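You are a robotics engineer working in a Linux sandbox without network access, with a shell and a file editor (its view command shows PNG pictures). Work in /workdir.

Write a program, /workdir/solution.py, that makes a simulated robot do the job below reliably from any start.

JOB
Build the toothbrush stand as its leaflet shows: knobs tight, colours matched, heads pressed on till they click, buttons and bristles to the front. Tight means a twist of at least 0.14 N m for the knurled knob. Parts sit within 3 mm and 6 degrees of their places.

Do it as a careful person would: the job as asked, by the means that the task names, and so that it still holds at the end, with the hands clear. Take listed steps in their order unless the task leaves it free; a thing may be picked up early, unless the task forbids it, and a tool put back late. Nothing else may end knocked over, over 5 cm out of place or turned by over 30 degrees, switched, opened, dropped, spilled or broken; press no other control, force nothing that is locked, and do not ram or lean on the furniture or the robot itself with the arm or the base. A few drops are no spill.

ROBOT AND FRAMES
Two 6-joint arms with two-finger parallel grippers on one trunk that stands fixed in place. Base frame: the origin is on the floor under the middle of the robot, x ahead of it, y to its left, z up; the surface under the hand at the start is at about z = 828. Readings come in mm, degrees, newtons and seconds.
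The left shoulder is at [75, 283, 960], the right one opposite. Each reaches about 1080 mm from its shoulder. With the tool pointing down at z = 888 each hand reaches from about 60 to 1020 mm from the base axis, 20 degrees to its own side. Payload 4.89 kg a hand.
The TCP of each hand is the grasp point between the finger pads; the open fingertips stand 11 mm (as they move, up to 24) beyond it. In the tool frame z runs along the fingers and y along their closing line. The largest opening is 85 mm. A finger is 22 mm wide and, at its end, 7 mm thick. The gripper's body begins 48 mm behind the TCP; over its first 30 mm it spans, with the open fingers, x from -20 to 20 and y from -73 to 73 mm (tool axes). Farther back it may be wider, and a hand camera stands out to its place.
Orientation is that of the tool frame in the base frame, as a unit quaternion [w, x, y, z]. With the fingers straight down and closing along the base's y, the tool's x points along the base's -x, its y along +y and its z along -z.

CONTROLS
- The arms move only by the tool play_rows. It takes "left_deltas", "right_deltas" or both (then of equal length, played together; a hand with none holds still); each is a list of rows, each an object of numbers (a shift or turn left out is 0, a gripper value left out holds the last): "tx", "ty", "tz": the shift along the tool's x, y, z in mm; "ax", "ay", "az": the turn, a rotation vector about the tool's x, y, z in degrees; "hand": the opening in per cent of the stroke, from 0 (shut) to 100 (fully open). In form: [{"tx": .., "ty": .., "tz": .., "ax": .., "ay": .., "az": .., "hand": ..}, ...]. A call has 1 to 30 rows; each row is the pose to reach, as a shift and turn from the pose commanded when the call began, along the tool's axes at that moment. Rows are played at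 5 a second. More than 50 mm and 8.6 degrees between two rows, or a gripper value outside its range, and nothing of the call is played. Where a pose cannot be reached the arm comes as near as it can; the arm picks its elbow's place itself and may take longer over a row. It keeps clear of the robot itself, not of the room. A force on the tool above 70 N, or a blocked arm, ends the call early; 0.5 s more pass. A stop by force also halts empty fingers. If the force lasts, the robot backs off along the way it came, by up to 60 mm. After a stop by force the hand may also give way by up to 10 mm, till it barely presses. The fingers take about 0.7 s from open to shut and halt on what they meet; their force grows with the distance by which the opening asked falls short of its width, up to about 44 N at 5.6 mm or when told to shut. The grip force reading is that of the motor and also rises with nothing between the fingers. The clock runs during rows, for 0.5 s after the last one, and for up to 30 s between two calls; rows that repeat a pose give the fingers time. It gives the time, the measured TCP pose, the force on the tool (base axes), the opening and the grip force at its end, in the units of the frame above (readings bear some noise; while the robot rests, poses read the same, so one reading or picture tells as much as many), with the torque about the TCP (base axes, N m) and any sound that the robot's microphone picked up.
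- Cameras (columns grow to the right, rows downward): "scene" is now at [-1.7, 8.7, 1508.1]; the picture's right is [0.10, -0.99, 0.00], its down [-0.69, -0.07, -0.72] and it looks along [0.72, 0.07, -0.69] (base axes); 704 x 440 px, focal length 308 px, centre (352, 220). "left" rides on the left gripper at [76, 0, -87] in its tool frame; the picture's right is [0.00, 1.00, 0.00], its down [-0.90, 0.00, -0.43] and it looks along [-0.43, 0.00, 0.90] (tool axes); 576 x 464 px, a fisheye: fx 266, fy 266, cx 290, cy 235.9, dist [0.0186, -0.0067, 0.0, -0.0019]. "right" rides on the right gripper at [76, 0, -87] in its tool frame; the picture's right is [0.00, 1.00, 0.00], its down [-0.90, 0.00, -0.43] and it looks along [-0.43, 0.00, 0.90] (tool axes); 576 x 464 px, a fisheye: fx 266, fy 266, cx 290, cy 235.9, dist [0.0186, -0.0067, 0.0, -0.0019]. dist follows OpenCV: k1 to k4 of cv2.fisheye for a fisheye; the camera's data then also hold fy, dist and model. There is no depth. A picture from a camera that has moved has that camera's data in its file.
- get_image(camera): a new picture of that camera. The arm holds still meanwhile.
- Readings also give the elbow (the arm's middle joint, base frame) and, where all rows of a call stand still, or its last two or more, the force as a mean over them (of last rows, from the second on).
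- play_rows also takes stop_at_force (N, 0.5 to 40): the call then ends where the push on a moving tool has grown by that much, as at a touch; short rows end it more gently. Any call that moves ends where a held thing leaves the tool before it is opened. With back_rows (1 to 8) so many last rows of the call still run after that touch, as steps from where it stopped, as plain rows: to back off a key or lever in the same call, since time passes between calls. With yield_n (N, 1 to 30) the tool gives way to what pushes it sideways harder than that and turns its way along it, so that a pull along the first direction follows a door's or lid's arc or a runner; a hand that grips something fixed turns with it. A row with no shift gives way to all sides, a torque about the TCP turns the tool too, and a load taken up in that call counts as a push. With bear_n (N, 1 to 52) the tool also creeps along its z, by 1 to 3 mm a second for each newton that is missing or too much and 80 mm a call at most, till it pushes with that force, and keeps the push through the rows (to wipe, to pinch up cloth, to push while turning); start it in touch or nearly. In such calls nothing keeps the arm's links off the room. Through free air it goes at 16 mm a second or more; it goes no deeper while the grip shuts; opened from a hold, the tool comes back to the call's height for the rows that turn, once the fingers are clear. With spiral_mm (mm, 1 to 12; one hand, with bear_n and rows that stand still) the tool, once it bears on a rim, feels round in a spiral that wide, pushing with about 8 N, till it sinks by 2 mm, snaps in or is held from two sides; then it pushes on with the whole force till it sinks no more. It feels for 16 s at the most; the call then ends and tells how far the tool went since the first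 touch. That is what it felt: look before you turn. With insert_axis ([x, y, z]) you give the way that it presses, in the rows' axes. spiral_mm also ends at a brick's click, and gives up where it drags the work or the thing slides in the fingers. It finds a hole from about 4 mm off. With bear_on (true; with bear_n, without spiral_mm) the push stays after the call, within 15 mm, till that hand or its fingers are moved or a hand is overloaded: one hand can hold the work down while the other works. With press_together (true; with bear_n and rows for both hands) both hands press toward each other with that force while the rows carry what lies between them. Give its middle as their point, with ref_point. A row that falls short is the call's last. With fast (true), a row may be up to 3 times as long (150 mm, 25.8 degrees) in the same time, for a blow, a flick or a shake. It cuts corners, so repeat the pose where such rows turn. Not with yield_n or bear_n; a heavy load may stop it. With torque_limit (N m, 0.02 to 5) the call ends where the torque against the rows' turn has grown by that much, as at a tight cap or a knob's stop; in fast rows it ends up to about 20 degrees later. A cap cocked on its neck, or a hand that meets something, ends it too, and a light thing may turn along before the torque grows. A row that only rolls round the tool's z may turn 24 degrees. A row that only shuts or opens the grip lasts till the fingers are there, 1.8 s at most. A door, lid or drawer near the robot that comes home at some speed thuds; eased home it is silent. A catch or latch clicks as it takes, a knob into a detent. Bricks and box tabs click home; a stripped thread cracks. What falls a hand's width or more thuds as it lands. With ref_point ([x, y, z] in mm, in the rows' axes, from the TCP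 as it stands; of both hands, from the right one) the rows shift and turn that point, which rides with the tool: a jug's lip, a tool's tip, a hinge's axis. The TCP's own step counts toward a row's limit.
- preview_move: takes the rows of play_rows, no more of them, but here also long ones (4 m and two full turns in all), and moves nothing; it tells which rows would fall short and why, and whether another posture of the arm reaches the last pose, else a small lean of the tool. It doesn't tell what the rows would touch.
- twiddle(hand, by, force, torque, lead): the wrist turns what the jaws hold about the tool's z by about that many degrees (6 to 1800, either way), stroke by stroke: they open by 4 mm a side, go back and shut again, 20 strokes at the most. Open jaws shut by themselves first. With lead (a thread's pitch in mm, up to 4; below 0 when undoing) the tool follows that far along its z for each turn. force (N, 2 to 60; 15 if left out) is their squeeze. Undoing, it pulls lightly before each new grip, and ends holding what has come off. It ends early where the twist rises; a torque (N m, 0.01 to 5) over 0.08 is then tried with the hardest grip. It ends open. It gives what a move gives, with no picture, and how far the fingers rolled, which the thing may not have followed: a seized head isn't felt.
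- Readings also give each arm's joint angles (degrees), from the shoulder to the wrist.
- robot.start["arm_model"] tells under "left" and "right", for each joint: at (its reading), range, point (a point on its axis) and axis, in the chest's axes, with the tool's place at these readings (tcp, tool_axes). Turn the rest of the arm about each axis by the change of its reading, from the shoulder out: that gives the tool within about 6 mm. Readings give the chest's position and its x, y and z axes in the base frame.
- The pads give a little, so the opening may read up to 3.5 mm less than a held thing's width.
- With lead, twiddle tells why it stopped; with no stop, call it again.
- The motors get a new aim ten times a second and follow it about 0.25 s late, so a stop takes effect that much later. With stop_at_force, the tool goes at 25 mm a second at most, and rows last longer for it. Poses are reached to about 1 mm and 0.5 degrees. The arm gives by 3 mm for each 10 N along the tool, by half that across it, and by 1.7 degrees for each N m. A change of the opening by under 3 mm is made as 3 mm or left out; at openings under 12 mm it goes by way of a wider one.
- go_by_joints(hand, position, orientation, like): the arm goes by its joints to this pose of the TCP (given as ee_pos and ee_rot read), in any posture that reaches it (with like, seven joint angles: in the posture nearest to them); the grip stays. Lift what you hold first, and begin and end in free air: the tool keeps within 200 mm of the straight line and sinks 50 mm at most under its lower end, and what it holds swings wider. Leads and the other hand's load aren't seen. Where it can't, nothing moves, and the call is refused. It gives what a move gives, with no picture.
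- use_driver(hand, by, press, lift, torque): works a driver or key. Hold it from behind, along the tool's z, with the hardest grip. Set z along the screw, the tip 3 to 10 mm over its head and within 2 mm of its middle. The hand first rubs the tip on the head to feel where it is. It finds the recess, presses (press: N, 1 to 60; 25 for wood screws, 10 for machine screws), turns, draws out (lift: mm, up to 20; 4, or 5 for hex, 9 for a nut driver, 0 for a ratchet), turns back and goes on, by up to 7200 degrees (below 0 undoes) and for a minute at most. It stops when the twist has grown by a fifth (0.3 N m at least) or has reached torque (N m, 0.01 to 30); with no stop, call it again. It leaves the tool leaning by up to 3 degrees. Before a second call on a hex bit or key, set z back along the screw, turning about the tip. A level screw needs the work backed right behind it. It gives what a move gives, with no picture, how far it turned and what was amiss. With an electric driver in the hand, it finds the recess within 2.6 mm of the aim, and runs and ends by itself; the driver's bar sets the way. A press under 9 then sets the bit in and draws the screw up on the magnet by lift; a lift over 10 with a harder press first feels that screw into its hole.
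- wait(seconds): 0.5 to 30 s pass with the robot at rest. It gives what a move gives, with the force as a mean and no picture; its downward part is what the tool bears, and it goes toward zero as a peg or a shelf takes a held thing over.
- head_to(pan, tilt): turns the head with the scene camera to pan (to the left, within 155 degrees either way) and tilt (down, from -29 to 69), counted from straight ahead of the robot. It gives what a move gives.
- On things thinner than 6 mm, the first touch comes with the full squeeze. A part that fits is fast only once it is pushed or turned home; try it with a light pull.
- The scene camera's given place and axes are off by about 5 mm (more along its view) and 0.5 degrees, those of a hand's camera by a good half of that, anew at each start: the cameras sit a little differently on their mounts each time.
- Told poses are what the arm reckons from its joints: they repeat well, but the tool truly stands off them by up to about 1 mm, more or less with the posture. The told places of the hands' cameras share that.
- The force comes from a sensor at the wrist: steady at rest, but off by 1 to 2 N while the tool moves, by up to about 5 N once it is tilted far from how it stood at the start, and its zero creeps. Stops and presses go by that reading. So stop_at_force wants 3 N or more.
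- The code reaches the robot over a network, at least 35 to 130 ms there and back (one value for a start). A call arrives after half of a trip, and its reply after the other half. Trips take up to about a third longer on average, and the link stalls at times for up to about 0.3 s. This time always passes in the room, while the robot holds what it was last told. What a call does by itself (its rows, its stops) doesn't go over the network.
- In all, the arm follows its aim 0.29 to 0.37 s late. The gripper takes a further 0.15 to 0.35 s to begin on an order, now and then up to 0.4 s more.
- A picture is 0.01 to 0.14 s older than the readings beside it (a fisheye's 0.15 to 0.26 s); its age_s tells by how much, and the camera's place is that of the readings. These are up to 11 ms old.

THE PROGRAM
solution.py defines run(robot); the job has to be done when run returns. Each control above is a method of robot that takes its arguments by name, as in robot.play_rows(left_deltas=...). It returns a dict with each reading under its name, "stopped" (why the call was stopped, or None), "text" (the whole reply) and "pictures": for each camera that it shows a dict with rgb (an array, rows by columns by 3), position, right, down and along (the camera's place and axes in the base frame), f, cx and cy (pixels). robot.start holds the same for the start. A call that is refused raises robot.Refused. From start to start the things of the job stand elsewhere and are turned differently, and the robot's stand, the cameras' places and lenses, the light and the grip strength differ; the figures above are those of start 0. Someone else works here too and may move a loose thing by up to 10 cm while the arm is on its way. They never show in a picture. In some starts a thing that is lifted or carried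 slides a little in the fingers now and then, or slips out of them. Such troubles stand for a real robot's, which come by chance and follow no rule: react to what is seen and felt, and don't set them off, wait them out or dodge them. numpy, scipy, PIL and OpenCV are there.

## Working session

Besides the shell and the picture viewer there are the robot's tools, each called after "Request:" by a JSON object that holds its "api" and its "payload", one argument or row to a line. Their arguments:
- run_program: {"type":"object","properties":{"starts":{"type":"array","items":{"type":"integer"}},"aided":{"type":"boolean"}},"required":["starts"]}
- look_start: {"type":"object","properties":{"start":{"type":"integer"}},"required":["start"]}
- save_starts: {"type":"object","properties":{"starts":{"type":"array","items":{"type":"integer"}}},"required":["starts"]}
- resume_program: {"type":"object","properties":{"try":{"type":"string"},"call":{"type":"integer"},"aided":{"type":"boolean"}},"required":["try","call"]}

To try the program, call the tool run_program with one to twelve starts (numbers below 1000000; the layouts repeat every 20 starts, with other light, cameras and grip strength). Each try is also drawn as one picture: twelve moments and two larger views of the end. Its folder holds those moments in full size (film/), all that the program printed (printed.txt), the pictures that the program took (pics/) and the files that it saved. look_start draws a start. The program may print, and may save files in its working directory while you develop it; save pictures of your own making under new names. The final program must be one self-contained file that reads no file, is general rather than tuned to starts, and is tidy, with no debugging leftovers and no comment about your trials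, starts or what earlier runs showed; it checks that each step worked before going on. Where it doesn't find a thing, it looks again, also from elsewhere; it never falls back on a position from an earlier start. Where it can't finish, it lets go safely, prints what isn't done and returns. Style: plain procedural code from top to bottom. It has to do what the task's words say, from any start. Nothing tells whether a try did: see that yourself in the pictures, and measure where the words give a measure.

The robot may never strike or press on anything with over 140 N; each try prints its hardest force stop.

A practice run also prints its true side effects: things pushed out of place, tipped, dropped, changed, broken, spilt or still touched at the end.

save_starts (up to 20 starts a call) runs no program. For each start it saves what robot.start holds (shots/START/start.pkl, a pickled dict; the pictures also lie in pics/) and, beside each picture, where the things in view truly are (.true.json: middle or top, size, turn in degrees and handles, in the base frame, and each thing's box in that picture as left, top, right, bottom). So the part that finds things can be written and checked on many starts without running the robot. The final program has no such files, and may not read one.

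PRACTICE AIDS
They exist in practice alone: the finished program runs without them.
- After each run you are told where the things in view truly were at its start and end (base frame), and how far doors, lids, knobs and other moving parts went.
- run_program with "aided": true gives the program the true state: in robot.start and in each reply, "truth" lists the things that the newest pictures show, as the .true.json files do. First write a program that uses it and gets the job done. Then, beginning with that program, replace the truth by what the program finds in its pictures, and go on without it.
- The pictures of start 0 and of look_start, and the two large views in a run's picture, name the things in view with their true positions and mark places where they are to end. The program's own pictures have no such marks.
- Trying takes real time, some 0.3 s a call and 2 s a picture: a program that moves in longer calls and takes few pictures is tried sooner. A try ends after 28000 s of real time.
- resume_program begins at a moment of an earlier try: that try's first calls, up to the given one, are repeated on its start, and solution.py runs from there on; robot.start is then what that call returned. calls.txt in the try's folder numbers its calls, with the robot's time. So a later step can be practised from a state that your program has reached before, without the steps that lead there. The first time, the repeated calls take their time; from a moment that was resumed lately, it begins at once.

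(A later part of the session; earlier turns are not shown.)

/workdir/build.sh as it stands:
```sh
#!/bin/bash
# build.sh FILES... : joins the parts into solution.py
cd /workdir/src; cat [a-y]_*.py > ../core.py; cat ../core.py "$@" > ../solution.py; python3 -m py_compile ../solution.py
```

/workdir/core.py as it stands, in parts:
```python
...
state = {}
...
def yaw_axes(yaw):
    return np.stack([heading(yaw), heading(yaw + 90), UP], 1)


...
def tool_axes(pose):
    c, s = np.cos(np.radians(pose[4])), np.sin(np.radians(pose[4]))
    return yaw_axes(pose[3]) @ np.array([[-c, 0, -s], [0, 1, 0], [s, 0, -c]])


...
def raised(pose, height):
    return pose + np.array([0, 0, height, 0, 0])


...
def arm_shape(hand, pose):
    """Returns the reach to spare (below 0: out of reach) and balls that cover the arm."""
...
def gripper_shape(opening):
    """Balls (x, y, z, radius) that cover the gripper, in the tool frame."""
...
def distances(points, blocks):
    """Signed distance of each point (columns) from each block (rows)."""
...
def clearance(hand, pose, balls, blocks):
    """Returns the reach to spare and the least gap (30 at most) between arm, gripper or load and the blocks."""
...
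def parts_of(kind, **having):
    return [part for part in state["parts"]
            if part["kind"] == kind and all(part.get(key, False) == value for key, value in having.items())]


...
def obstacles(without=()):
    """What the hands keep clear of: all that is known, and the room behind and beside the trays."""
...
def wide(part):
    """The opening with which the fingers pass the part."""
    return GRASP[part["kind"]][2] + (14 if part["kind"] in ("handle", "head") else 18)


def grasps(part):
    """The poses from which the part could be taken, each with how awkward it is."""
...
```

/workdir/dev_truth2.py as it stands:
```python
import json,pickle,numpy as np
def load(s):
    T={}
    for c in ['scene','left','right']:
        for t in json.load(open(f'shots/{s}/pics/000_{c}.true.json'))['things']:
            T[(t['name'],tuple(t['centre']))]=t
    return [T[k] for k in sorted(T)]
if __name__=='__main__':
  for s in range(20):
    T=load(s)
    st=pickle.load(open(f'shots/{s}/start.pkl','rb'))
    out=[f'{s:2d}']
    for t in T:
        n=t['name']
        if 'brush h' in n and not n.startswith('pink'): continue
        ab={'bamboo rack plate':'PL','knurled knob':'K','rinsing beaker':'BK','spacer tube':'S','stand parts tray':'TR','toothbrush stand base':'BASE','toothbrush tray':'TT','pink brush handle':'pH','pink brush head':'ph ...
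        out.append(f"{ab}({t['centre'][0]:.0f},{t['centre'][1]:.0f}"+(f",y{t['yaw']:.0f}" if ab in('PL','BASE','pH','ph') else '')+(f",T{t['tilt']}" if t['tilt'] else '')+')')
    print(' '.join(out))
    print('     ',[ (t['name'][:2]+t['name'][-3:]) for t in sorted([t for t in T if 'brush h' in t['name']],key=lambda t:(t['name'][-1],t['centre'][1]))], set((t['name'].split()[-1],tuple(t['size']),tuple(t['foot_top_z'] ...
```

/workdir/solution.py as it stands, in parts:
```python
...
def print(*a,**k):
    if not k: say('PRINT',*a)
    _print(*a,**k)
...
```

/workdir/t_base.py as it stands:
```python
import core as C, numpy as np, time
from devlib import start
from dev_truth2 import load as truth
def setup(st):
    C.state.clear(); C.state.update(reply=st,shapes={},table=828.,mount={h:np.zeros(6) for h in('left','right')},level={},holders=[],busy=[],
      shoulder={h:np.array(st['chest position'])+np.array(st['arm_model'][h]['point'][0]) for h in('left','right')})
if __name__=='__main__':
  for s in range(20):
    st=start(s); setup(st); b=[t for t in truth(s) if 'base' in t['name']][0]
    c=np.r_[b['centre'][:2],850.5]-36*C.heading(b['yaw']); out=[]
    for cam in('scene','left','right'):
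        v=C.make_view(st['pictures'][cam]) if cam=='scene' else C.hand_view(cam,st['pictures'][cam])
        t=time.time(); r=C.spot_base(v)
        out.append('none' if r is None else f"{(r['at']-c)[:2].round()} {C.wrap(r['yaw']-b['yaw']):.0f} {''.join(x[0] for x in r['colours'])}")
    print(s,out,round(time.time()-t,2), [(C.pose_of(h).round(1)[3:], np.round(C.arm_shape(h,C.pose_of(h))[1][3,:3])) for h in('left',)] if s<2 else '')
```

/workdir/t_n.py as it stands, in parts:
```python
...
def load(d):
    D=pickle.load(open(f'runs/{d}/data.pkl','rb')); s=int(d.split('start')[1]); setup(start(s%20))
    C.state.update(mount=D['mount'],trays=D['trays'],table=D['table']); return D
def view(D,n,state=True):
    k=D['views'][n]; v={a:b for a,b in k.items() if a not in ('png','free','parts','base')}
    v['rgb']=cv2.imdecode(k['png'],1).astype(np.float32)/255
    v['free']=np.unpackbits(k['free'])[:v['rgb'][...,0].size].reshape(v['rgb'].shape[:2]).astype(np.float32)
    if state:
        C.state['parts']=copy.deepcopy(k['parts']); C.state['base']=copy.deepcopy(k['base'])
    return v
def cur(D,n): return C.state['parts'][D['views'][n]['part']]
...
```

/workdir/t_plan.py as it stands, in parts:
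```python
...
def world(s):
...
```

```bash
cd /workdir && head -60 runs/020_start50/out.txt | cut -c1-220
```

```text
  28.9 mount right True [0.63, 1.91, 8.79, 0.04, 0.01, -0.11] [697.1, 123.4, 850.9] -90.31
  32.5 tray ([714.9, -255.6, 828.4], -94.0)
  40.4  find blue handle True [762.0, -291.6, 832.4] err [-1.0, -0.6, 0.4] yaw 5.0 lean 0.0/0 0.75(170) v11
  40.4  find pink handle True [772.1, -167.9, 832.4] err [-0.9, -0.9, 0.4] yaw 5.0 lean 0.0/0 0.86(197) v11
  40.4  find green handle True [757.0, -353.3, 832.4] err [0.0, -1.3, 0.4] yaw 5.0 lean 0.0/0 0.74(168) v11
  40.4  find orange handle True [766.9, -229.7, 832.4] err [-1.1, -0.7, 0.4] yaw 5.0 lean 0.0/0 0.71(162) v11
  40.4  find blue head True [672.1, -222.3, 832.4] err [1.1, -1.3, 0.4] yaw 5.0 lean 0.0/0 0.68(118) v11
  40.4  find pink head True [661.7, -345.2, 832.4] err [0.7, -1.2, 0.4] yaw 5.0 lean 0.0/0 0.78(135) v11
  40.4  find green head True [677.1, -160.4, 832.4] err [1.1, -1.4, 0.4] yaw 5.0 lean 0.0/0 0.62(107) v11
  40.4  find orange head True [667.2, -284.0, 832.4] err [1.2, -1.0, 0.4] yaw 5.0 lean 0.0/0 0.60(105) v11
  71.5 mount left True [-0.02, 1.81, 1.06, -0.12, 0.04, 0.08] [698.3, 124.2, 851.1] -90.26
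  74.7 tray ([710.1, 401.3, 828.6], -90.0)
  84.5  find plate True [775.4, 403.5, 847.4] err [0.4, 0.5, 1.4] yaw 0.3 lean 0.1/0 0.88(490) v23
  84.5  find beaker True [679.7, 311.8, 832.6] err [0.7, -0.2, 1.1] yaw -130.0 lean 0.0/0 0.81(177) v23
  84.5  find spacer True [716.3, 520.1, 832.6] err [0.3, 0.1, 1.1] yaw -176.0 lean 0.0/0 0.94(135) v23
  84.5  find spacer True [623.9, 465.5, 832.6] err [0.9, 0.5, 1.1] yaw 30.0 lean 0.0/0 0.19(28) 0.29(42) 0.81(116) v23
  84.5  find knob True [655.2, 432.8, 832.6] err [0.2, -0.2, 0.6] yaw 0.0 lean 0.0/0 0.98(58) v23
  84.5  find knob True [710.1, 432.9, 832.6] err [0.1, -0.1, 0.6] yaw 0.0 lean 0.0/0 0.95(54) v23
  84.5 INSTALL spacer -106.0 cpu 7
  84.5  plan None
  84.5  plan None
  84.5 PRINT Mishap: there is no way to take the spacer
  84.5 RECOVER [655.5, 421.6, 998.2, -19.9, -19.8] F=[1.1, 0.2, 0.9] op=85.0
 101.8  find spacer True [716.5, 519.9, 832.6] err [0.5, -0.1, 1.1] yaw -176.0 lean 0.0/0 0.69(99) v26
 123.9  find spacer True [716.4, 519.8, 832.6] err [0.4, -0.2, 1.1] yaw -176.0 lean 0.0/0 0.68(163) v31
 123.9  examined True err [0.4, -0.2, 1.1] yaw -176.0 lean 0.0/0 [-0.0, -0.0, 1.0]
 123.9  plan None
 123.9  plan None
 123.9 PRINT Mishap: there is no way to take the spacer
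 123.9 RECOVER [733.7, 551.9, 1103.6, -135.2, -25.1] F=[-1.7, 0.3, 0.5] op=85.0
 143.6  find spacer True [716.8, 520.0, 832.6] err [0.8, -0.0, 1.1] yaw -176.0 lean 0.0/0 0.69(99) v34
 165.8  find spacer True [716.5, 519.8, 832.6] err [0.5, -0.2, 1.1] yaw -176.0 lean 0.0/0 0.65(156) v39
 165.8  examined True err [0.5, -0.2, 1.1] yaw -176.0 lean 0.0/0 [0.0, -0.0, 1.0]
 165.8  plan None
 165.8  plan None
 165.8 PRINT Mishap: there is no way to take the spacer
 165.8 RECOVER [733.3, 551.6, 1103.0, -134.9, -25.1] F=[-1.1, 0.6, 0.2] op=85.0
 185.3  find spacer True [716.7, 519.9, 832.6] err [0.7, -0.1, 1.1] yaw -176.0 lean 0.0/0 0.71(102) v42
 207.5  find spacer True [716.8, 519.8, 832.6] err [0.8, -0.2, 1.1] yaw -176.0 lean 0.0/0 0.69(166) v47
 207.5  examined True err [0.8, -0.2, 1.1] yaw -176.0 lean 0.0/0 [-0.0, -0.0, 1.0]
 207.5  plan None
 207.5  plan None
 207.5 PRINT Mishap: there is no way to take the spacer
 207.5 RECOVER [733.2, 551.5, 1103.5, -135.1, -24.9] F=[-1.4, 0.9, 0.3] op=85.0
 227.2  find spacer True [716.9, 519.8, 832.6] err [0.9, -0.2, 1.1] yaw -176.0 lean 0.0/0 0.69(100) v50
 249.5  find spacer True [716.6, 519.9, 832.6] err [0.6, -0.1, 1.1] yaw -176.0 lean 0.0/0 0.71(170) v55
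 249.5  examined True err [0.6, -0.1, 1.1] yaw -176.0 lean 0.0/0 [-0.0, -0.0, 1.0]
 249.5  plan None
 249.5  plan None
 249.5 PRINT Mishap: there is no way to take the spacer
 249.5 RECOVER [733.1, 551.5, 1103.7, -135.0, -24.9] F=[-1.5, 0.7, 0.4] op=85.0
 269.3  find spacer True [716.8, 519.9, 832.6] err [0.8, -0.1, 1.1] yaw -176.0 lean 0.0/0 0.71(102) v58
 291.5  find spacer True [716.5, 519.8, 832.6] err [0.5, -0.2, 1.1] yaw -176.0 lean 0.0/0 0.72(173) v63
 291.5  examined True err [0.5, -0.2, 1.1] yaw -176.0 lean 0.0/0 [-0.0, -0.0, 1.0]
 291.5  plan None
 291.5  plan None
 291.5 PRINT Mishap: there is no way to take the spacer
 291.5 RECOVER [732.9, 551.8, 1103.8, -135.3, -24.9] F=[-1.3, 0.9, 0.0] op=85.0
 311.0  find spacer True [716.7, 520.0, 832.6] err [0.7, -0.0, 1.1] yaw -176.0 lean 0.0/0 0.72(103) v66
 333.4  find spacer True [716.6, 519.9, 832.6] err [0.6, -0.1, 1.1] yaw -176.0 lean 0.0/0 0.70(167) v71
```

```bash
cd /workdir && cat t_plan.py && cat t_n.py && cat mkdrop.py && cat src/z_drop.py
```

```text
import core as C, numpy as np, time, sys
from t_base import setup
from devlib import start
from dev_truth2 import load as truth
from t_fit import tpart
def world(s):
    st=start(s); setup(st); T=truth(s); get=lambda n:[t for t in T if n in t['name']]
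    b=get('base')[0]; C.state.update(working='left',base=dict(at=np.r_[b['centre'][:2],850.5]-36*C.heading(b['yaw']),yaw=b['yaw'],colours=list(C.COLOURS)))
    P=[p for p in map(tpart,T) if p]
    for p in P:
        p['last seen']=p['at']
        if p['kind'] in C.HOLDERS: C.state['holders'].append(C.post(p['at'],*C.HOLDERS[p['kind']]))
        p['axes']=C.yaw_axes(p.pop('yaw')); p['lost']=False
        if p['kind'] not in('handle','head'): del p['colour']
    pl=get('plate')[0]
    C.state.update(parts=P,trays=dict(left=dict(at=np.r_[pl['centre'][:2],828]-65*C.heading(pl['yaw']+90),yaw=pl['yaw'],room=160),right=dict(at=np.r_[np.mean([t['centre'] for t in get('brush h')],0)[:2],828],yaw=get('handle')[0]['yaw'])))
def fake(part,along):
    part['along']=along; out=[]
    for i in range(3):
        t=time.time(); d=C.choose_grip(part,[C.seat_target(part)]); plan=d or C.choose_grip(part,C.resting_targets(part)); t=time.time()-t
        if plan is None: out.append('FAIL'); break
        h,pose,tg,yaw=plan; C.state['working']=h; g=C.grip_at(part,pose[:3],C.tool_axes(pose)); q=C.pose_for(g,tg[0],yaw)
        out.append(f"{h[0]}{pose[3]:.0f}>{yaw:.0f}"+(f"/{pose[4]:.0f}" if abs(pose[4])>1 else '')+('' if d else '*')+(f'({t:.1f}s)' if t>.8 else ''))
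        part['at']=tg[0].copy(); part['axes']=C.tool_axes(q)@g[1]
        if d: break
    part['placed']=part['done']=True; part['at']=C.seat_target(part)[0]-C.UP*{'head':13,'knob':5.5}.get(part['kind'],0)
    print(part['kind'][:2]+':'+','.join(out),end=' ')
if __name__=='__main__':
  C.install=fake; C.survey=lambda:None
  for s in (map(int,sys.argv[1:]) if sys.argv[1:] else range(20)):
    world(s); print(s,end=' '); C.build(); print()
import core as C, numpy as np, pickle, cv2, sys, copy
from t_base import setup
from devlib import start
def load(d):
    D=pickle.load(open(f'runs/{d}/data.pkl','rb')); s=int(d.split('start')[1]); setup(start(s%20))
    C.state.update(mount=D['mount'],trays=D['trays'],table=D['table']); return D
def view(D,n,state=True):
    k=D['views'][n]; v={a:b for a,b in k.items() if a not in ('png','free','parts','base')}
    v['rgb']=cv2.imdecode(k['png'],1).astype(np.float32)/255
    v['free']=np.unpackbits(k['free'])[:v['rgb'][...,0].size].reshape(v['rgb'].shape[:2]).astype(np.float32)
    if state:
        C.state['parts']=copy.deepcopy(k['parts']); C.state['base']=copy.deepcopy(k['base'])
    return v
def cur(D,n): return C.state['parts'][D['views'][n]['part']]
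def show(rgb,g=0.7): return (255*np.clip(rgb,0,1)**g).astype(np.uint8)[:,:,::-1].copy()
def tile(ims,cols,out='v/a.png'):
    ims=list(ims)
    while len(ims)%cols: ims.append(ims[0]*0)
    cv2.imwrite(out,np.vstack([np.hstack(ims[i:i+cols]) for i in range(0,len(ims),cols)]))
def label(im,t): cv2.putText(im,str(t),(5,15),0,.5,(0,255,255),1); return im
def sheet(D,ns,cols=3,scale=1):
    tile([label(cv2.resize(show(view(D,n,False)['rgb']),None,fx=scale,fy=scale,interpolation=cv2.INTER_AREA),f"{n} {D['views'][n]['tag']}") for n in ns],cols)
def draw(v,outline,at,axes,reach=2,k=3,w=190,h=240):
    im=cv2.resize(show(v['rgb']),None,fx=k,fy=k,interpolation=cv2.INTER_CUBIC); P=[]
    for s in outline(v,at,axes):
        if not len(s[0]): continue
        n,o,f,sight=C.find_edges(v,s,reach)
        for p,q,ok in zip(C.project(v,s[0]),C.project(v,s[0]+n*o[:,None]),f):
            cv2.circle(im,tuple(((p+.5)*k).astype(int)),1,(0,0,255),-1); P.append((p+.5)*k)
            if ok: cv2.circle(im,tuple(((q+.5)*k).astype(int)),1,(0,255,255),-1)
    c=np.clip((np.min(P,0)+np.max(P,0))/2,(w,h),np.array(im.shape[1::-1])-(w,h)).astype(int); return im[c[1]-h:c[1]+h,c[0]-w:c[0]+w].copy()
def tr(v,part):
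    c=[t for t in (v['truth'] or []) if part['kind'] in t['name'] and part.get('colour','') in t['name'] and 'tray' not in t['name']]
    if not c: return None
    mid=part['at']+part['axes'][:,2]*C.SIZE[part['kind']][1]/2
    return min(c,key=lambda t:np.linalg.norm(t['centre']-mid))
def named(v,n): return [t for t in (v['truth'] or []) if n in t['name']]
if __name__=='__main__':
    D=load(sys.argv[1]); sheet(D,[int(a) for a in sys.argv[2:]])
"""mkdrop.py 'layout:kindN@frac,...' ... : dev build that opens the fingers in mid-carry, to practise the recovery."""
import sys,subprocess,numpy as np,t_plan,core
table={}
for a in sys.argv[1:]:
    s,spec=a.split(':'); t_plan.world(int(s)%20); b=core.state['base']
    table[(round(b['at'][0]),round(b['at'][1]),round(b['yaw']))]={d.split('@')[0]:float(d.split('@')[1]) for d in spec.split(',') if d}
open('src/z_drop.py','w').write('''
DROPS=%r
SEEN={}
_glide=glide
def glide(hand,waypoints,opening=None,step=35.,**o):
    held=[p for p in state['parts'] if p.get('held')==hand]
    if held and 'hover' in [f.function for f in _insp.stack(0)[1:4]] and not held[0].get('devseen'):
        p=held[0]; p['devseen']=True; SEEN[p['kind']]=SEEN.get(p['kind'],0)+1; b=state['base']
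        drops=DROPS[min(DROPS,key=lambda k:np.linalg.norm(np.subtract(k,(*b['at'][:2],b['yaw']))))]
        frac=drops.get(p['kind']+str(SEEN[p['kind']]))
        if frac is not None:
            start=pose_of(hand); poses=spaced([start]+list(waypoints),step); k=min(int(frac*len(poses)),27); poses=(poses+poses[-1:]*3)[:k+3]
            place,axes=measured(hand)
            rows=[make_row(axes.T@(q[:3]-place),Rotation.from_matrix(axes.T@tool_axes(q)).as_rotvec(degrees=True)) for q in poses]
            rows[k]['hand']=min(100,(GRASP[p['kind']][2]+9)/.85); play(hand,rows); set_opening(hand,0)
            q=state['robot'].get_image(camera=hand)
            say('DROPPED',name_of(p),status(hand),[(t['centre'],t['yaw'],t['tilt']) for t in q.get('truth',[]) if p['kind'] in t['name'] and p.get('colour','') in t['name']])
            raise Trouble('dev drop')
    _glide(hand,waypoints,opening,step,**o)
_call2=call
def call(name,**k):
    return {'text':'torque asked'} if name=='twiddle' else _call2(name,**k)
'''%table)
subprocess.run('./build.sh dev.txt z_drop.py && sed -i "s/turned + sweep < 5.3 \* 360/turned < 300/" solution.py',shell=True)

DROPS={(656, 114, -86): {'spacer1': 0.5, 'handle2': 0.7, 'head1': 0.4}, (657, 64, -95): {'knob1': 0.4, 'handle1': 0.3, 'beaker1': 0.3}, (697, 124, -90): {'plate1': 0.5, 'head2': 0.8, 'handle4': 0.5}, (735, 157, -86): {'knob2': 0.8, 'head3': 0.15, 'beaker1': 0.7}}
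SEEN={}
_glide=glide
def glide(hand,waypoints,opening=None,step=35.,**o):
    held=[p for p in state['parts'] if p.get('held')==hand]
    if held and 'hover' in [f.function for f in _insp.stack(0)[1:4]] and not held[0].get('devseen'):
        p=held[0]; p['devseen']=True; SEEN[p['kind']]=SEEN.get(p['kind'],0)+1; b=state['base']
        drops=DROPS[min(DROPS,key=lambda k:np.linalg.norm(np.subtract(k,(*b['at'][:2],b['yaw']))))]
        frac=drops.get(p['kind']+str(SEEN[p['kind']]))
        if frac is not None:
            start=pose_of(hand); poses=spaced([start]+list(waypoints),step); k=min(int(frac*len(poses)),27); poses=(poses+poses[-1:]*3)[:k+3]
            place,axes=measured(hand)
            rows=[make_row(axes.T@(q[:3]-place),Rotation.from_matrix(axes.T@tool_axes(q)).as_rotvec(degrees=True)) for q in poses]
            rows[k]['hand']=min(100,(GRASP[p['kind']][2]+9)/.85); play(hand,rows); set_opening(hand,0)
            q=state['robot'].get_image(camera=hand)
            say('DROPPED',name_of(p),status(hand),[(t['centre'],t['yaw'],t['tilt']) for t in q.get('truth',[]) if p['kind'] in t['name'] and p.get('colour','') in t['name']])
            raise Trouble('dev drop')
    _glide(hand,waypoints,opening,step,**o)
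_call2=call
def call(name,**k):
    return {'text':'torque asked'} if name=='twiddle' else _call2(name,**k)
```

```bash
cd /workdir && python3 t_n.py 020_start50 20 21 22 27 28 30 && python3 - <<'E'
from t_n import *
D=load('020_start50'); print(D['trays'])
for t in D['views'][20]['truth']: print(t['name'],t['centre'],t.get('size'),t['yaw'])
E
```

```text
{'right': {'at': array([ 714.92225024, -255.5984708 ,  828.35258322]), 'yaw': -94.0}, 'left': {'at': array([710.09825658, 401.25025529, 828.61152984]), 'yaw': -90.0, 'room': np.float64(138.0)}}
toothbrush stand base [697.0, 88.0, 876.0] [324.0, 90.0, 97.0] -90.0
spacer tube [623.0, 465.0, 859.0] [15.0, 15.0, 55.0] -120.0
spacer tube [716.0, 520.0, 859.0] [15.0, 15.0, 55.0] 86.0
bamboo rack plate [775.0, 403.0, 850.0] [240.0, 48.0, 8.0] -90.0
rinsing beaker [679.0, 312.0, 874.0] [56.0, 56.0, 85.0] 40.0
blue brush handle [763.0, -291.0, 907.0] [26.0, 26.0, 150.0] -95.0
pink brush handle [773.0, -167.0, 907.0] [26.0, 26.0, 150.0] -95.0
green brush handle [757.0, -352.0, 907.0] [26.0, 26.0, 150.0] -95.0
orange brush handle [768.0, -229.0, 907.0] [26.0, 26.0, 150.0] -95.0
knurled knob [655.0, 433.0, 841.0] [22.0, 22.0, 18.0] -90.0
knurled knob [710.0, 433.0, 841.0] [22.0, 22.0, 18.0] -90.0
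blue brush head [671.0, -221.0, 866.0] [14.0, 17.0, 68.0] -95.0
pink brush head [661.0, -344.0, 866.0] [14.0, 17.0, 68.0] -95.0
green brush head [676.0, -159.0, 866.0] [14.0, 17.0, 68.0] -95.0
orange brush head [666.0, -283.0, 866.0] [14.0, 17.0, 68.0] -95.0
stand parts tray [710.0, 403.0, 837.0] [260.0, 200.0, 18.0] -90.0
```

View /workdir/v/a.png

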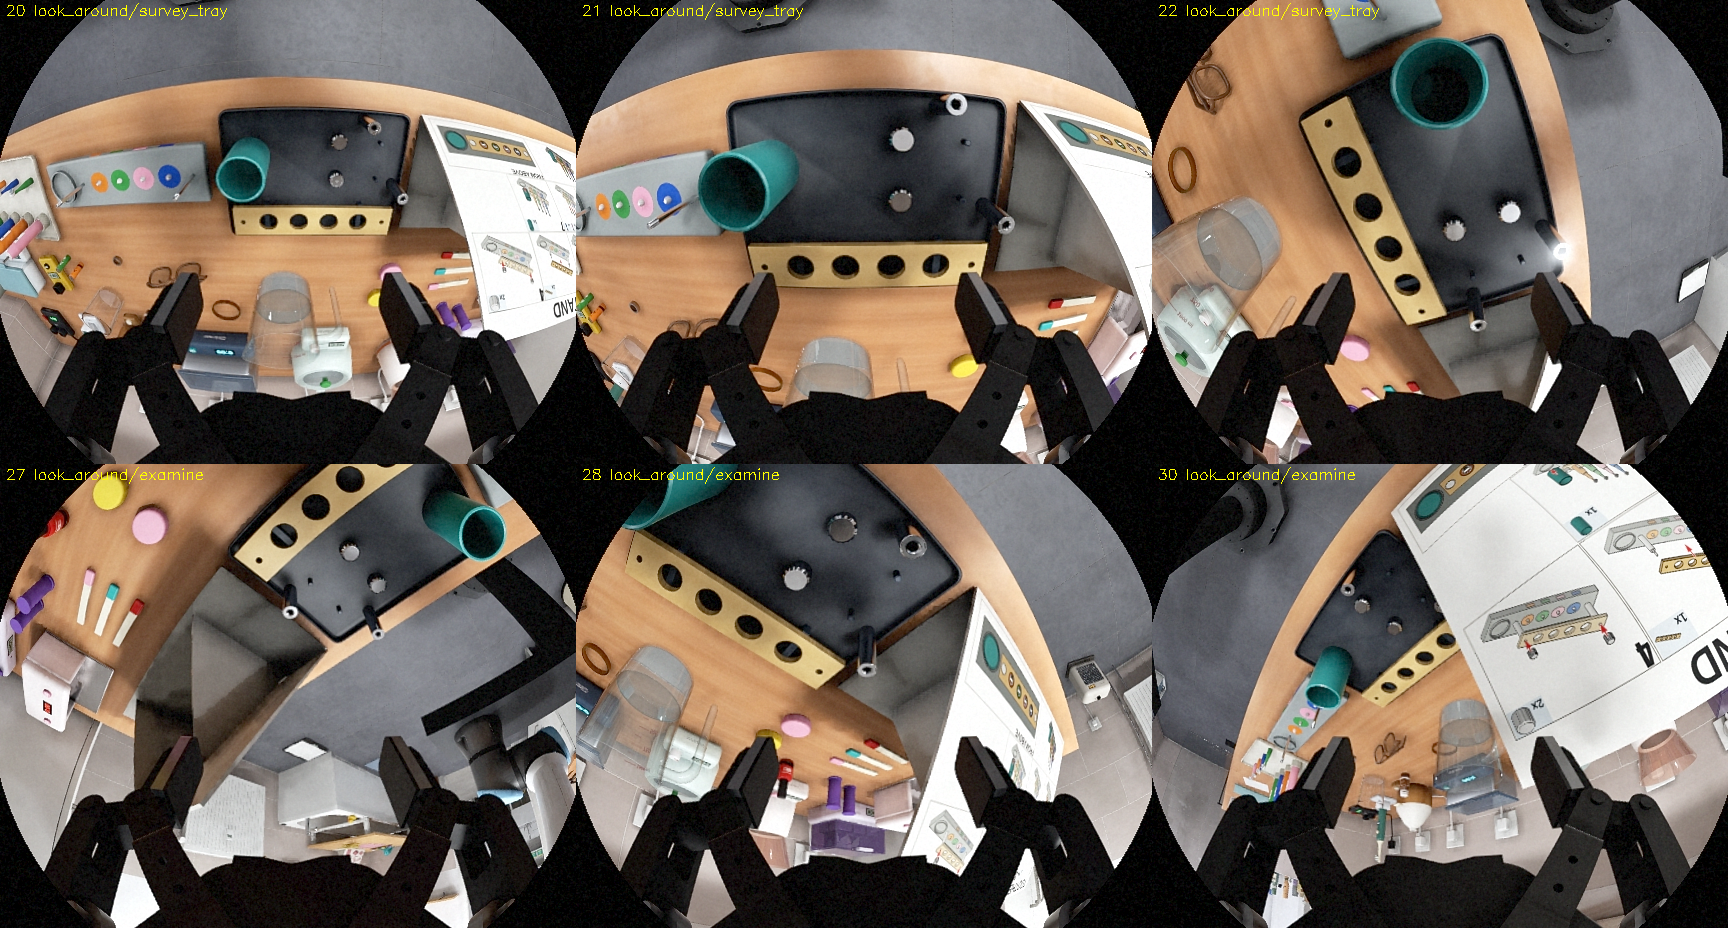

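```bash
cd /workdir && cat > t_x.py <<'E'
from t_n import *
D=load('020_start50'); v=view(D,24); C.state['working']='left'
p=cur(D,24); p['at']=np.array([716.3,520.1,832.6]); p['lost']=False; print(p)
blocks=C.obstacles([p]); rows=[]
for pose,cost in C.grasps(p):
    balls=C.gripper_shape(C.wide(p)); sp,gap=C.clearance('left',pose,balls,blocks)
    c=pose[:3]+balls[:,:3]@C.tool_axes(pose).T; d=C.distances(c,blocks)-balls[:,3]; i,j=np.unravel_index(d.argmin(),d.shape)
    arm=C.arm_shape('left',pose)[1]; da=C.distances(arm[:,:3],blocks)-arm[:,3]; ia,ja=np.unravel_index(da.argmin(),da.shape)
    g2=[C.clearance('left',C.raised(pose,h),balls,blocks)[1] for h in (12,40)]
    rows.append((gap,sp,pose[3:],i,balls[j],d.min(),ia,ja,da.min(),g2))
for r in sorted(rows,key=lambda r:-r[0])[:25]: print([np.round(x,1).tolist() for x in r])
print(len(blocks))
E
python3 t_x.py
```

```text
{'kind': 'spacer', 'last seen': array([716.2969585 , 520.08841903, 832.61152983]), 'axes': array([[ 3.06822871e-16,  1.00000000e+00, -3.07918209e-08],
       [-1.00000000e+00, -6.03780980e-16, -2.75843223e-08],
       [-2.75843223e-08,  3.07918209e-08,  1.00000000e+00]]), 'lost': False, 'along': -106.0, 'fallen': False, 'held': False, 'at': array([716.3, 520.1, 832.6])}
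[1.3, 254.8, [90.0, -30.0], 52, [-8.0, -20.5, 19.9, 3.5], 1.3, 52, 3, 74.3, [1.3, 1.3]]
[0.2, 256.9, [90.0, -38.0], 52, [-8.0, -20.5, 19.9, 3.5], 0.2, 52, 3, 67.7, [0.2, 0.2]]
[-3.5, 273.8, [75.0, -30.0], 52, [-8.0, 20.5, 19.9, 3.5], -3.5, 52, 3, 91.8, [-3.5, -3.5]]
[-3.5, 220.1, [105.0, -30.0], 52, [-8.0, -20.5, 19.9, 3.5], -3.5, 52, 3, 55.3, [-3.5, -3.5]]
[-3.9, 250.6, [90.0, -20.0], 52, [-46.0, -9.0, -92.0, 13.0], -3.9, 52, 0, 58.7, [-3.9, -3.9]]
[-4.6, 264.9, [75.0, -38.0], 52, [-8.0, 20.5, 19.9, 3.5], -4.6, 52, 3, 85.4, [-4.6, -4.6]]
[-4.6, 214.1, [105.0, -38.0], 52, [-8.0, -20.5, 19.9, 3.5], -4.6, 52, 3, 45.7, [-4.6, -4.6]]
[-5.9, 273.3, [75.0, -20.0], 52, [-46.0, 9.0, -92.0, 13.0], -5.9, 52, 0, 63.1, [-5.9, -5.9]]
[-5.9, 226.9, [105.0, -20.0], 52, [-46.0, -9.0, -92.0, 13.0], -5.9, 52, 0, 53.1, [-5.9, -5.9]]
[-7.0, 245.0, [60.0, -30.0], 52, [-8.0, 20.5, 19.9, 3.5], -7.0, 52, 0, 96.9, [-7.0, -7.0]]
[-7.0, 185.9, [120.0, -30.0], 52, [-8.0, -20.5, 19.9, 3.5], -7.0, 52, 3, 35.7, [-7.0, -7.0]]
[-7.1, 267.8, [60.0, -20.0], 52, [-46.0, 9.0, -92.0, 13.0], -7.1, 52, 0, 65.5, [-7.1, -7.1]]
[-7.1, 203.7, [120.0, -20.0], 52, [-46.0, -9.0, -92.0, 13.0], -7.1, 52, 0, 46.5, [-7.1, -7.1]]
[-8.0, 230.7, [60.0, -38.0], 52, [-8.0, 20.5, 19.9, 3.5], -8.0, 52, 3, 101.7, [-8.0, -8.0]]
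[-8.0, 171.4, [120.0, -38.0], 52, [-8.0, -20.5, 19.9, 3.5], -8.0, 52, 3, 19.2, [-8.0, -8.0]]
[-10.7, 202.4, [45.0, -38.0], 52, [-6.0, 26.0, 14.4, 4.0], -10.7, 9, 2, 111.8, [-10.7, -10.7]]
[-10.7, 133.1, [135.0, -38.0], 52, [-6.0, -26.0, 14.4, 4.0], -10.7, 52, 3, -6.2, [-10.7, -10.7]]
[-12.4, 221.4, [45.0, -30.0], 52, [-9.0, 44.0, -27.6, 6.5], -12.4, 52, 0, 94.5, [-12.4, -12.4]]
[-12.4, 155.1, [135.0, -30.0], 52, [-9.0, -44.0, -27.6, 6.5], -12.4, 52, 3, 19.2, [-12.4, -12.4]]
[-12.5, 155.1, [-45.0, 30.0], 52, [78.0, 0.0, -100.0, 21.0], -12.5, 52, 3, 19.2, [-12.5, -12.4]]
[-12.5, 83.3, [-135.0, 30.0], 52, [78.0, 0.0, -100.0, 21.0], -12.5, 52, 0, 94.5, [-12.5, -12.5]]
[-14.9, 185.9, [-60.0, 30.0], 52, [78.0, 0.0, -100.0, 21.0], -14.9, 52, 3, 35.7, [-14.9, -9.5]]
[-14.9, 167.6, [-120.0, 30.0], 52, [78.0, 0.0, -100.0, 21.0], -14.9, 52, 0, 96.9, [-14.9, -14.9]]
[-16.4, 220.1, [-75.0, 30.0], 52, [78.0, 0.0, -100.0, 21.0], -16.4, 52, 3, 55.3, [-16.4, -12.9]]
[-16.4, 255.1, [-105.0, 30.0], 52, [78.0, 0.0, -100.0, 21.0], -16.4, 52, 3, 91.8, [-16.4, -16.4]]
53
```

```bash
cd /workdir && cat > t_x.py <<'E'
import t_plan, core as C, numpy as np
for s in range(20):
    t_plan.world(s); tr=C.state['trays']['left']; A=C.yaw_axes(tr['yaw'])
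    f=lambda k:[np.round(((p['at']-tr['at'])@A)[:2]).astype(int).tolist() for p in C.parts_of(k)]
    b=C.state['base']
    print(s,np.round(tr['at'][:2]),tr['yaw'],'sp',f('spacer'),'kn',f('knob'),'be',f('beaker'),'base',np.round(b['at'][:2]),b['yaw'])
E
python3 t_x.py; for d in runs/*/data.pkl; do python3 - "$d" <<'E'
import pickle,sys
try:
    D=pickle.load(open(sys.argv[1],'rb')); print(sys.argv[1].split('/')[1],D['trays']['left'].get('room'),end='; ')
except Exception as e: pass
E
done
```

```text
0 [678. 395.] -94.0 sp [[2, -51], [-111, -36]] kn [[-30, -55], [-30, 0]] be [[91, -40]] base [656. 114.] -86.0
1 [724. 353.] -87.0 sp [[15, -26], [-64, -9]] kn [[-44, -48], [-29, -1]] be [[85, -45]] base [703.  60.] -98.0
2 [770. 356.] -88.0 sp [[-103, -70], [-107, 11]] kn [[-29, -55], [-29, 0]] be [[41, -58]] base [777.  60.] -88.0
3 [617. 406.] -86.0 sp [[-70, -86], [-103, -29]] kn [[-29, -55], [-30, 0]] be [[70, -12]] base [669. 119.] -100.0
4 [808. 254.] -92.0 sp [[-116, -89], [-100, -28]] kn [[-10, -48], [-16, -3]] be [[98, -24]] base [844. -29.] -97.0
5 [748. 405.] -87.0 sp [[-89, -54], [-65, 13]] kn [[-29, -55], [-25, -8]] be [[40, -56]] base [758.  48.] 80.0
6 [714. 350.] -90.0 sp [[-65, -88], [17, -70]] kn [[-30, -55], [-30, 0]] be [[78, -68]] base [700.   8.] 61.0
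7 [663. 350.] -93.0 sp [[-106, -57], [37, -6]] kn [[-38, -46], [-49, 3]] be [[97, -58]] base [657.  64.] -95.0
8 [665. 314.] -85.0 sp [[9, -80], [-120, -62]] kn [[-31, -55], [-31, 0]] be [[78, -39]] base [656.  24.] -87.0
9 [714. 350.] -90.0 sp [[-72, -88], [-69, -40]] kn [[-30, -55], [-30, 0]] be [[36, -48]] base [679.  68.] -91.0
10 [710. 403.] -90.0 sp [[-62, -86], [-117, 6]] kn [[-29, -55], [-30, 0]] be [[91, -31]] base [697. 124.] -90.0
11 [761. 294.] -94.0 sp [[-96, -88], [-110, -39]] kn [[-31, -54], [-31, 1]] be [[64, -31]] base [776.   5.] -92.0
12 [620. 348.] -94.0 sp [[25, -19], [62, 9]] kn [[-31, -54], [-31, 1]] be [[91, -59]] base [639.  65.] -84.0
13 [730. 460.] -90.0 sp [[-86, -98], [21, -83]] kn [[-30, -55], [-30, 0]] be [[95, -40]] base [735. 157.] -86.0
14 [678. 358.] -92.0 sp [[83, -87], [-79, -60]] kn [[-29, -73], [-30, 0]] be [[65, -30]] base [674.  66.] -101.0
15 [652. 349.] -94.0 sp [[9, -83], [-106, -74]] kn [[-31, -55], [-31, 0]] be [[72, -1]] base [677.  64.] -87.0
16 [679. 354.] -92.0 sp [[-109, -25], [6, 12]] kn [[-30, -55], [-30, 0]] be [[64, -30]] base [739.  58.] -87.0
17 [667. 356.] -99.0 sp [[-90, -56], [5, 2]] kn [[-45, -75], [-48, 0]] be [[56, -65]] base [678. -11.] 128.0
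18 [665. 302.] -95.0 sp [[-100, -35], [-65, 10]] kn [[-30, -55], [-30, 0]] be [[61, -43]] base [735. -58.] 100.0
19 [719. 410.] -86.0 sp [[5, -74], [119, -75]] kn [[-29, -55], [-30, 0]] be [[34, -8]] base [755. 122.] -89.0
011_start0 176.0; 011_start17 178.0; 011_start4 198.0; 013_start13 168.0; 013_start18 174.0; 013_start2 148.0; 013_start5 152.0; 016_start26 152.0; 016_start29 198.0; 016_start31 166.0; 016_start34 192.0; 017_start33 168.0; 020_start40 246.0; 020_start47 152.0; 020_start50 138.0; 020_start53 168.0; 
```

```bash
cd /workdir && grep -v "  roll\|poise" runs/020_start53/out.txt | sed -n 19,110p | cut -c1-200
```

```text
  81.9 INSTALL spacer -106.0 cpu 7
  81.9  plan ('left', [647.0, 440.0, 879.0, -15.0, 0.0], -15, [729.0, 264.0, 850.0], 0)
  85.2  find spacer True [646.2, 439.6, 831.6] err [-0.8, 0.6, 0.1] yaw -175.0 lean 0.0/0 0.79(38) v24
  85.2  find beaker False [689.2, 365.7, 831.6] err [-0.8, 0.7, 0.1] yaw 42.0 lean 0.0/0  v24
  90.2  took True [646.3, 439.7, 878.4, -15.2, -0.2] F=[0.5, -0.7, 0.3] op=15.6
  96.3  stand True [734.9, 158.0, 850.1] -86.14 1.00(192)
  96.3  grip [0.2, -0.2, 46.4] err [-0.8, 0.5, -0.2] yaw -173.9 lean 0.1/0 0.95(39) v25
 104.2  down 4 N left 2.9 [727.9, 263.3, 896.4, -15.1, -0.3] F=[1.0, -0.4, 0.8] op=15.6
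 107.6  inspect spacer True True [0.1, -0.4, 0.0] err [-1.1, 0.4, 0.6] yaw -170.1 lean 0.0/0 z -0.4 0.46(22) v26
 107.6 INSTALL spacer 106.0 cpu 8
 107.6  plan ('left', [631.0, 549.0, 875.0, -2.0, 0.0], 0, [742.0, 52.0, 850.0], 0)
 111.2  find spacer True [631.4, 546.2, 831.6] err [-0.6, 0.2, -0.9] yaw 113.0 lean 0.0/0 0.96(46) v27
 111.2  find beaker True [689.0, 364.8, 831.6] err [-1.0, -0.2, 0.1] yaw 42.0 lean 0.0/0 0.79(73) v27
 115.9  took True [630.9, 546.3, 879.1, -1.9, -0.3] F=[0.6, -0.3, 0.4] op=16.1
 247.5  stand True [736.7, 158.0, 850.1] -86.11 1.00(192)
 247.5  grip [0.4, 0.0, 48.8] err [5.5, 0.9, -6.9] yaw 107.7 lean 0.4/0 0.47(19) v28
 250.2  down 4 N left 71.0 [744.1, 52.2, 966.9, 0.2, -0.5] F=[0.5, -0.7, 1.2] op=16.1
 251.4  stand True [736.6, 157.8, 850.1] -86.1 1.00(192)
 251.4  grip [0.7, 0.2, 48.9] err [5.9, 1.2, -7.1] yaw 108.3 lean 0.3/0 0.47(19) v29
 254.1  down 4 N left 71.1 [744.2, 52.2, 967.0, -0.2, -0.6] F=[0.6, 0.0, 1.4] op=16.1
 261.2  down 4 N left 70.7 [745.3, 52.3, 966.6, -0.2, -0.1] F=[0.7, -0.4, 1.1] op=16.1
 264.9  down 4 N left 70.7 [742.5, 52.3, 966.6, 0.3, -0.6] F=[0.7, 0.1, 0.8] op=16.1
 268.6  down 4 N left 70.8 [745.2, 53.2, 966.7, -0.2, -0.5] F=[0.4, -0.3, 1.5] op=16.1
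 273.5  down 4 N left 70.7 [743.0, 50.6, 966.6, 0.2, -0.3] F=[1.1, -0.2, 0.6] op=16.1
 277.2  down 4 N left 70.5 [744.8, 50.3, 966.4, -0.2, -0.6] F=[0.7, -0.5, 0.8] op=16.1
 281.0  down 4 N left 70.5 [743.4, 52.7, 966.4, 0.2, -0.3] F=[1.0, 0.0, 0.5] op=16.1
 284.7  down 4 N left 70.6 [746.8, 53.3, 966.5, 0.2, -0.2] F=[1.2, -0.9, 0.6] op=16.1
 288.4  down 4 N left 70.3 [742.0, 50.7, 966.2, -0.3, -0.3] F=[0.7, -0.7, 0.7] op=16.1
 292.2  down 4 N left 70.4 [744.4, 54.8, 966.3, -0.3, -0.2] F=[1.5, -0.3, 1.0] op=16.1
 295.9  down 4 N left 70.2 [743.9, 49.3, 966.1, 0.1, -0.5] F=[1.2, -0.6, 0.9] op=16.1
 299.6  down 4 N left 70.2 [747.4, 50.0, 966.1, -0.3, -0.2] F=[0.8, 0.5, 1.8] op=16.1
 304.5  down 4 N left 70.2 [741.3, 53.2, 966.1, 0.2, -0.3] F=[0.8, 0.1, 1.4] op=16.1
 305.7 PRINT Mishap: the spacer does not go into its place
 305.7 RECOVER [741.2, 53.6, 977.1, 0.2, -0.3] F=[1.1, -0.6, -0.5] op=16.1
 313.8  down 4 N left 5.5 [598.4, -7.0, 868.8, -0.3, -0.3] F=[0.3, -0.1, 0.9] op=16.1
 319.1  stand True [736.4, 158.2, 850.1] -86.17 1.00(192) 1.00(192)
 319.1  plan ('left', [598.0, -7.0, 875.0, 2.0, 0.0], 0, [743.0, 52.0, 850.0], 0)
 322.0  find spacer False [598.0, -6.5, 828.5] err [6.0, 0.5, 1.0] yaw 107.6 lean 0.0/0  v31
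 322.0   ! take the spacer is not where it was 
 322.0 PRINT Mishap: the spacer is not where it was
 322.0 RECOVER [597.9, -7.0, 925.0, 1.6, 0.1] F=[1.2, -0.1, 0.0] op=34.3
 336.4  find spacer True [592.1, -7.1, 827.6] err [0.1, -0.1, 0.1] yaw 107.6 lean 0.0/0 0.81(116) v34
 356.7  find spacer True [592.1, -7.1, 827.6] err [0.1, -0.1, 0.1] yaw 107.6 lean 0.0/0 0.78(150) v39
 356.7  examined True err [0.1, -0.1, 0.1] yaw 107.6 lean 0.0/0 [0.0, 0.0, 1.0]
 356.7  plan ('left', [592.0, -7.0, 875.0, 2.0, 0.0], 0, [743.0, 52.0, 850.0], 0)
 366.6  took True [592.3, -7.3, 874.2, 1.6, -0.1] F=[0.8, 0.0, -0.1] op=16.1
 371.5  stand True [736.4, 158.3, 850.1] -86.09 1.00(192)
 371.5  grip [0.4, -0.3, 45.9] err [-0.7, 0.4, 0.6] yaw 107.1 lean 0.3/0 0.95(38) v40
 377.7  down 4 N left 16.0 [743.7, 52.9, 909.0, -0.5, -0.2] F=[1.5, -1.4, -0.9] op=16.1
 380.5  down 9 N left 3.3 [743.9, 53.0, 896.3, -0.5, -0.3] F=[-0.7, -2.7, 6.7] op=16.1
 384.4  inspect spacer True True [-0.1, 0.2, 0.0] err [-0.5, 0.7, 0.6] yaw 110.9 lean 0.0/0 z 0.7 0.60(29) v41
 384.4 INSTALL plate 0.0 cpu 14
 384.4  plan ('left', [795.0, 461.0, 868.0, -90.0, 0.0], -86, [736.0, 158.0, 905.0], 0)
 389.2  find plate True [791.2, 467.0, 846.4] err [-0.8, -0.0, 0.4] yaw -0.4 lean 0.2/0 0.91(172) v42
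 389.2  find beaker False [689.0, 364.8, 831.6] err [-1.0, -3.2, 0.1] yaw 39.0 lean 0.0/0  v42
 389.2  took False [795.2, 460.8, 914.9, -90.2, -0.1] F=[0.5, -0.1, 0.1] op=66.4
 389.2  plan ('left', [791.0, 467.0, 869.0, -88.0, 0.0], -86, [736.0, 158.0, 905.0], 0)
 390.7  find plate True [791.4, 467.1, 846.2] err [-0.6, 0.1, 0.2] yaw -0.4 lean 0.2/0 0.88(166) v43
 390.7  find beaker False [689.0, 364.8, 831.6] err [-1.0, -3.2, 0.1] yaw 39.0 lean 0.0/0  v43
 396.2  took True [791.0, 467.3, 869.1, -88.5, 0.2] F=[0.8, 0.2, 0.0] op=48.0
 402.5  stand True [735.8, 157.9, 850.1] -86.17 0.99(162)
 402.5  grip [-0.3, 0.1, 22.7] err [-0.5, 0.6, 0.3] yaw -0.1 lean 0.2/0 0.54(87) v44
 407.5  down 3 N left 0.8 [735.4, 158.4, 942.1, -86.2, 0.0] F=[1.3, -0.1, -0.4] op=48.0
 407.5  grip [-0.5, -0.1, 23.3] err [0.2, -0.1, -0.2] yaw -0.1 lean 0.3/0 0.87(139) v45
 409.4  down 4 N left 2.4 [735.2, 158.5, 927.8, -86.2, 0.1] F=[0.7, 0.4, 0.6] op=48.0
 412.2  inspect plate True True [-0.7, 0.3, 0.0] err [0.1, 0.1, 0.1] yaw -0.1 lean 0.4/0 z -0.4 0.88(166) v46
 412.2 INSTALL knob -106.0 cpu 15
 412.2  plan ('left', [730.0, 491.0, 859.0, 0.0, 0.0], 0, [729.0, 264.0, 919.0], 0)
 416.5  find knob True [725.4, 494.9, 831.6] err [0.4, -0.1, -0.4] yaw -2.0 lean 0.0/0 1.00(20) v47
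 416.5  find beaker True [689.3, 367.9, 831.6] err [-0.7, -0.1, 0.1] yaw 39.0 lean 0.0/0 0.70(51) v47
 416.5  took False [729.6, 491.0, 894.3, -0.3, -0.1] F=[0.9, 0.4, -0.1] op=40.5
 416.5  plan ('left', [725.0, 495.0, 859.0, 0.0, 0.0], 0, [729.0, 264.0, 919.0], 0)
 417.8  find knob True [725.4, 495.2, 831.6] err [0.4, 0.2, -0.4] yaw -2.0 lean 0.0/0 1.00(19) v48
 417.8  find beaker True [689.3, 368.4, 831.6] err [-0.7, 0.4, 0.1] yaw 39.0 lean 0.0/0 0.75(53) v48
 422.0  took True [725.0, 495.3, 858.4, 0.2, 0.5] F=[0.7, -0.5, 0.1] op=21.6
 427.5  stand True [734.1, 158.5, 850.1] -86.2 0.84(152)
 427.5  grip [-0.6, -0.1, 26.2] err [-0.5, 0.3, -0.4] yaw -2.0 lean 0.0/0 1.00(19) v49
 431.2  down 4 N left 8.1 [727.2, 264.1, 949.8, -0.3, 0.1] F=[1.1, -0.3, 0.2] op=21.6
 432.3  stand True [734.0, 158.3, 850.1] -86.13 0.78(138)
 432.3  grip [-0.7, -0.1, 26.3] err [-0.1, 0.9, 0.1] yaw -0.6 lean 0.3/0 0.95(18) v50
 435.0  down 4 N left 3.3 [726.4, 263.9, 945.2, 0.1, 0.5] F=[0.6, -0.4, 0.7] op=21.6
 452.0 INSTALL knob 106.0 cpu 16
 452.0  plan ('left', [675.0, 491.0, 859.0, 0.0, 0.0], 0, [741.0, 53.0, 919.0], 0)
 455.3  find knob True [670.5, 493.2, 831.6] err [-0.5, 0.2, -0.4] yaw -2.0 lean 0.0/0 1.00(19) v51
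 455.3  find beaker True [689.8, 367.4, 831.6] err [-0.2, -0.6, 0.1] yaw 39.0 lean 0.0/0 0.79(71) v51
 459.8  took True [671.1, 493.2, 858.3, -0.0, -0.1] F=[0.8, 0.1, 0.8] op=21.6
 466.2     > play_rows ['heard: thud']
 467.9 DROPPED knob [719.5, 75.6, 961.1, 0.1, 0.2] F=[1.2, -0.3, 0.2] op=0.0 [([677.0, 117.0, 837.0], -84.0, 0), ([727.0, 263.0, 927.0], -41.0, 0)]
 467.9   ! travel dev drop 
 467.9 PRINT Mishap: dev drop
 467.9 RECOVER [719.5, 75.6, 961.1, 0.1, 0.2] F=[1.2, -0.3, 0.2] op=0.0
 475.1  stand True [735.1, 158.6, 850.1] -85.99 0.76(142) 0.76(142)
```

```bash
cd /workdir && grep -v "  roll\|poise" runs/020_start40/out.txt | sed -n 19,70p | cut -c1-200; python3 t_n.py 020_start40 26 27 28 29 30 31
```

```text
  83.5 INSTALL spacer -106.0 cpu 7
  83.5  plan ('left', [650.0, 509.0, 879.0, 0.0, 0.0], 0, [649.0, 220.0, 851.0], 0)
  87.0  find spacer True [650.1, 508.7, 832.1] err [0.1, 0.7, 0.6] yaw 70.0 lean 0.0/0 0.94(45) v24
  87.0  find beaker True [632.7, 306.5, 832.1] err [0.7, -0.5, 0.6] yaw 122.0 lean 0.0/0 0.66(44) v24
  92.3  took True [650.5, 508.5, 879.3, 0.2, 0.2] F=[-0.7, 0.0, 0.8] op=16.1
  97.1     > play_rows ['heard: thud']
  98.7 DROPPED spacer [545.6, 319.4, 983.8, -0.3, 0.0] F=[-0.2, -0.6, 1.7] op=0.0 [([578.0, 378.0, 868.0], -173.0, 0), ([627.0, 396.0, 859.0], 177.0, 0)]
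  98.7   ! travel dev drop 
  98.7 PRINT Mishap: dev drop
  98.7 RECOVER [545.6, 319.4, 983.8, -0.3, 0.0] F=[-0.2, -0.6, 1.7] op=0.0
 113.9  find spacer False 0.0  0.17(25) 0.40(57) 0.28(40) 0.17(24) v27
 113.9  lying spacer False 0.0    v27
 127.0  find spacer True [584.4, 380.0, 832.1] err [6.4, 2.0, -8.4] yaw 82.4 lean 0.0/0 0.19(28) 0.47(67) v30
 147.8  find spacer False [584.4, 380.0, 832.1] err [6.4, 2.0, -8.4] yaw 82.4 lean 0.0/0  v35
 147.8  lying spacer False [584.4, 380.0, 832.1]  err [6.4, 2.0, -8.4] yaw 82.4 lean 0.0/0  v35
 147.8  examined False err [6.4, 2.0, -8.4] yaw 82.4 lean 0.0/0 [0.0, 0.0, 1.0]
 160.9  find spacer True [584.9, 373.3, 832.1] err [6.9, -4.7, -8.4] yaw 82.4 lean 0.0/0 0.18(26) 0.25(36) 0.20(29) 0.47(67) v38
 181.5  find spacer False [584.9, 373.3, 832.1] err [6.9, -4.7, -8.4] yaw 82.4 lean 0.0/0  v43
 181.5  lying spacer False [584.9, 373.3, 832.1]  err [6.9, -4.7, -8.4] yaw 82.4 lean 0.0/0  v43
 181.5  examined False err [6.9, -4.7, -8.4] yaw 82.4 lean 0.0/0 [0.0, 0.0, 1.0]
 194.9  find spacer False 0.0  0.24(35) 0.15(15) 0.18(17) v46
 194.9  lying spacer False 0.0    v46
 208.2  find spacer False 0.0  0.12(17) v49
 208.2  lying spacer False 0.0    v49
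 222.0  find spacer False 0.0  0.17(24) v52
 222.0  lying spacer False 0.0    v52
 235.6  find spacer False 0.0  0.18(17) v55
 235.6  lying spacer False 0.0    v55
 248.9  find spacer False 0.0   v58
 248.9  lying spacer False 0.0    v58
 266.0  find spacer True [845.2, -232.4, 828.1] err [218.2, -628.4, -3.4] yaw 92.4 lean 0.0/0 0.45(65) v61
 287.5  find spacer False [845.2, -232.4, 828.1] err [218.2, -628.4, -3.4] yaw 92.4 lean 0.0/0  v66
 287.5  lying spacer False [845.2, -232.4, 828.1]  err [218.2, -628.4, -3.4] yaw 92.4 lean 0.0/0  v66
 287.5  examined False err [218.2, -628.4, -3.4] yaw 92.4 lean 0.0/0 [-0.0, -0.0, 1.0]
 300.6  find spacer False 0.0  0.28(41) v69
 300.6  lying spacer False 0.0    v69
 313.6  find spacer True [844.3, -261.4, 828.1] err [217.3, -657.4, -3.4] yaw 92.4 lean 0.0/0 0.42(60) v72
 334.9  find spacer False [844.3, -261.4, 828.1] err [217.3, -657.4, -3.4] yaw 92.4 lean 0.0/0  v77
 334.9  lying spacer False [844.3, -261.4, 828.1]  err [217.3, -657.4, -3.4] yaw 92.4 lean 0.0/0  v77
 334.9  examined False err [217.3, -657.4, -3.4] yaw 92.4 lean 0.0/0 [-0.0, -0.0, 1.0]
 340.6 PRINT Not done: spacer, spacer, plate, knob, knob, blue handle, pink handle, green handle, orange handle, blue head, pink head, green head, orange head, beaker
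 340.6 END
```

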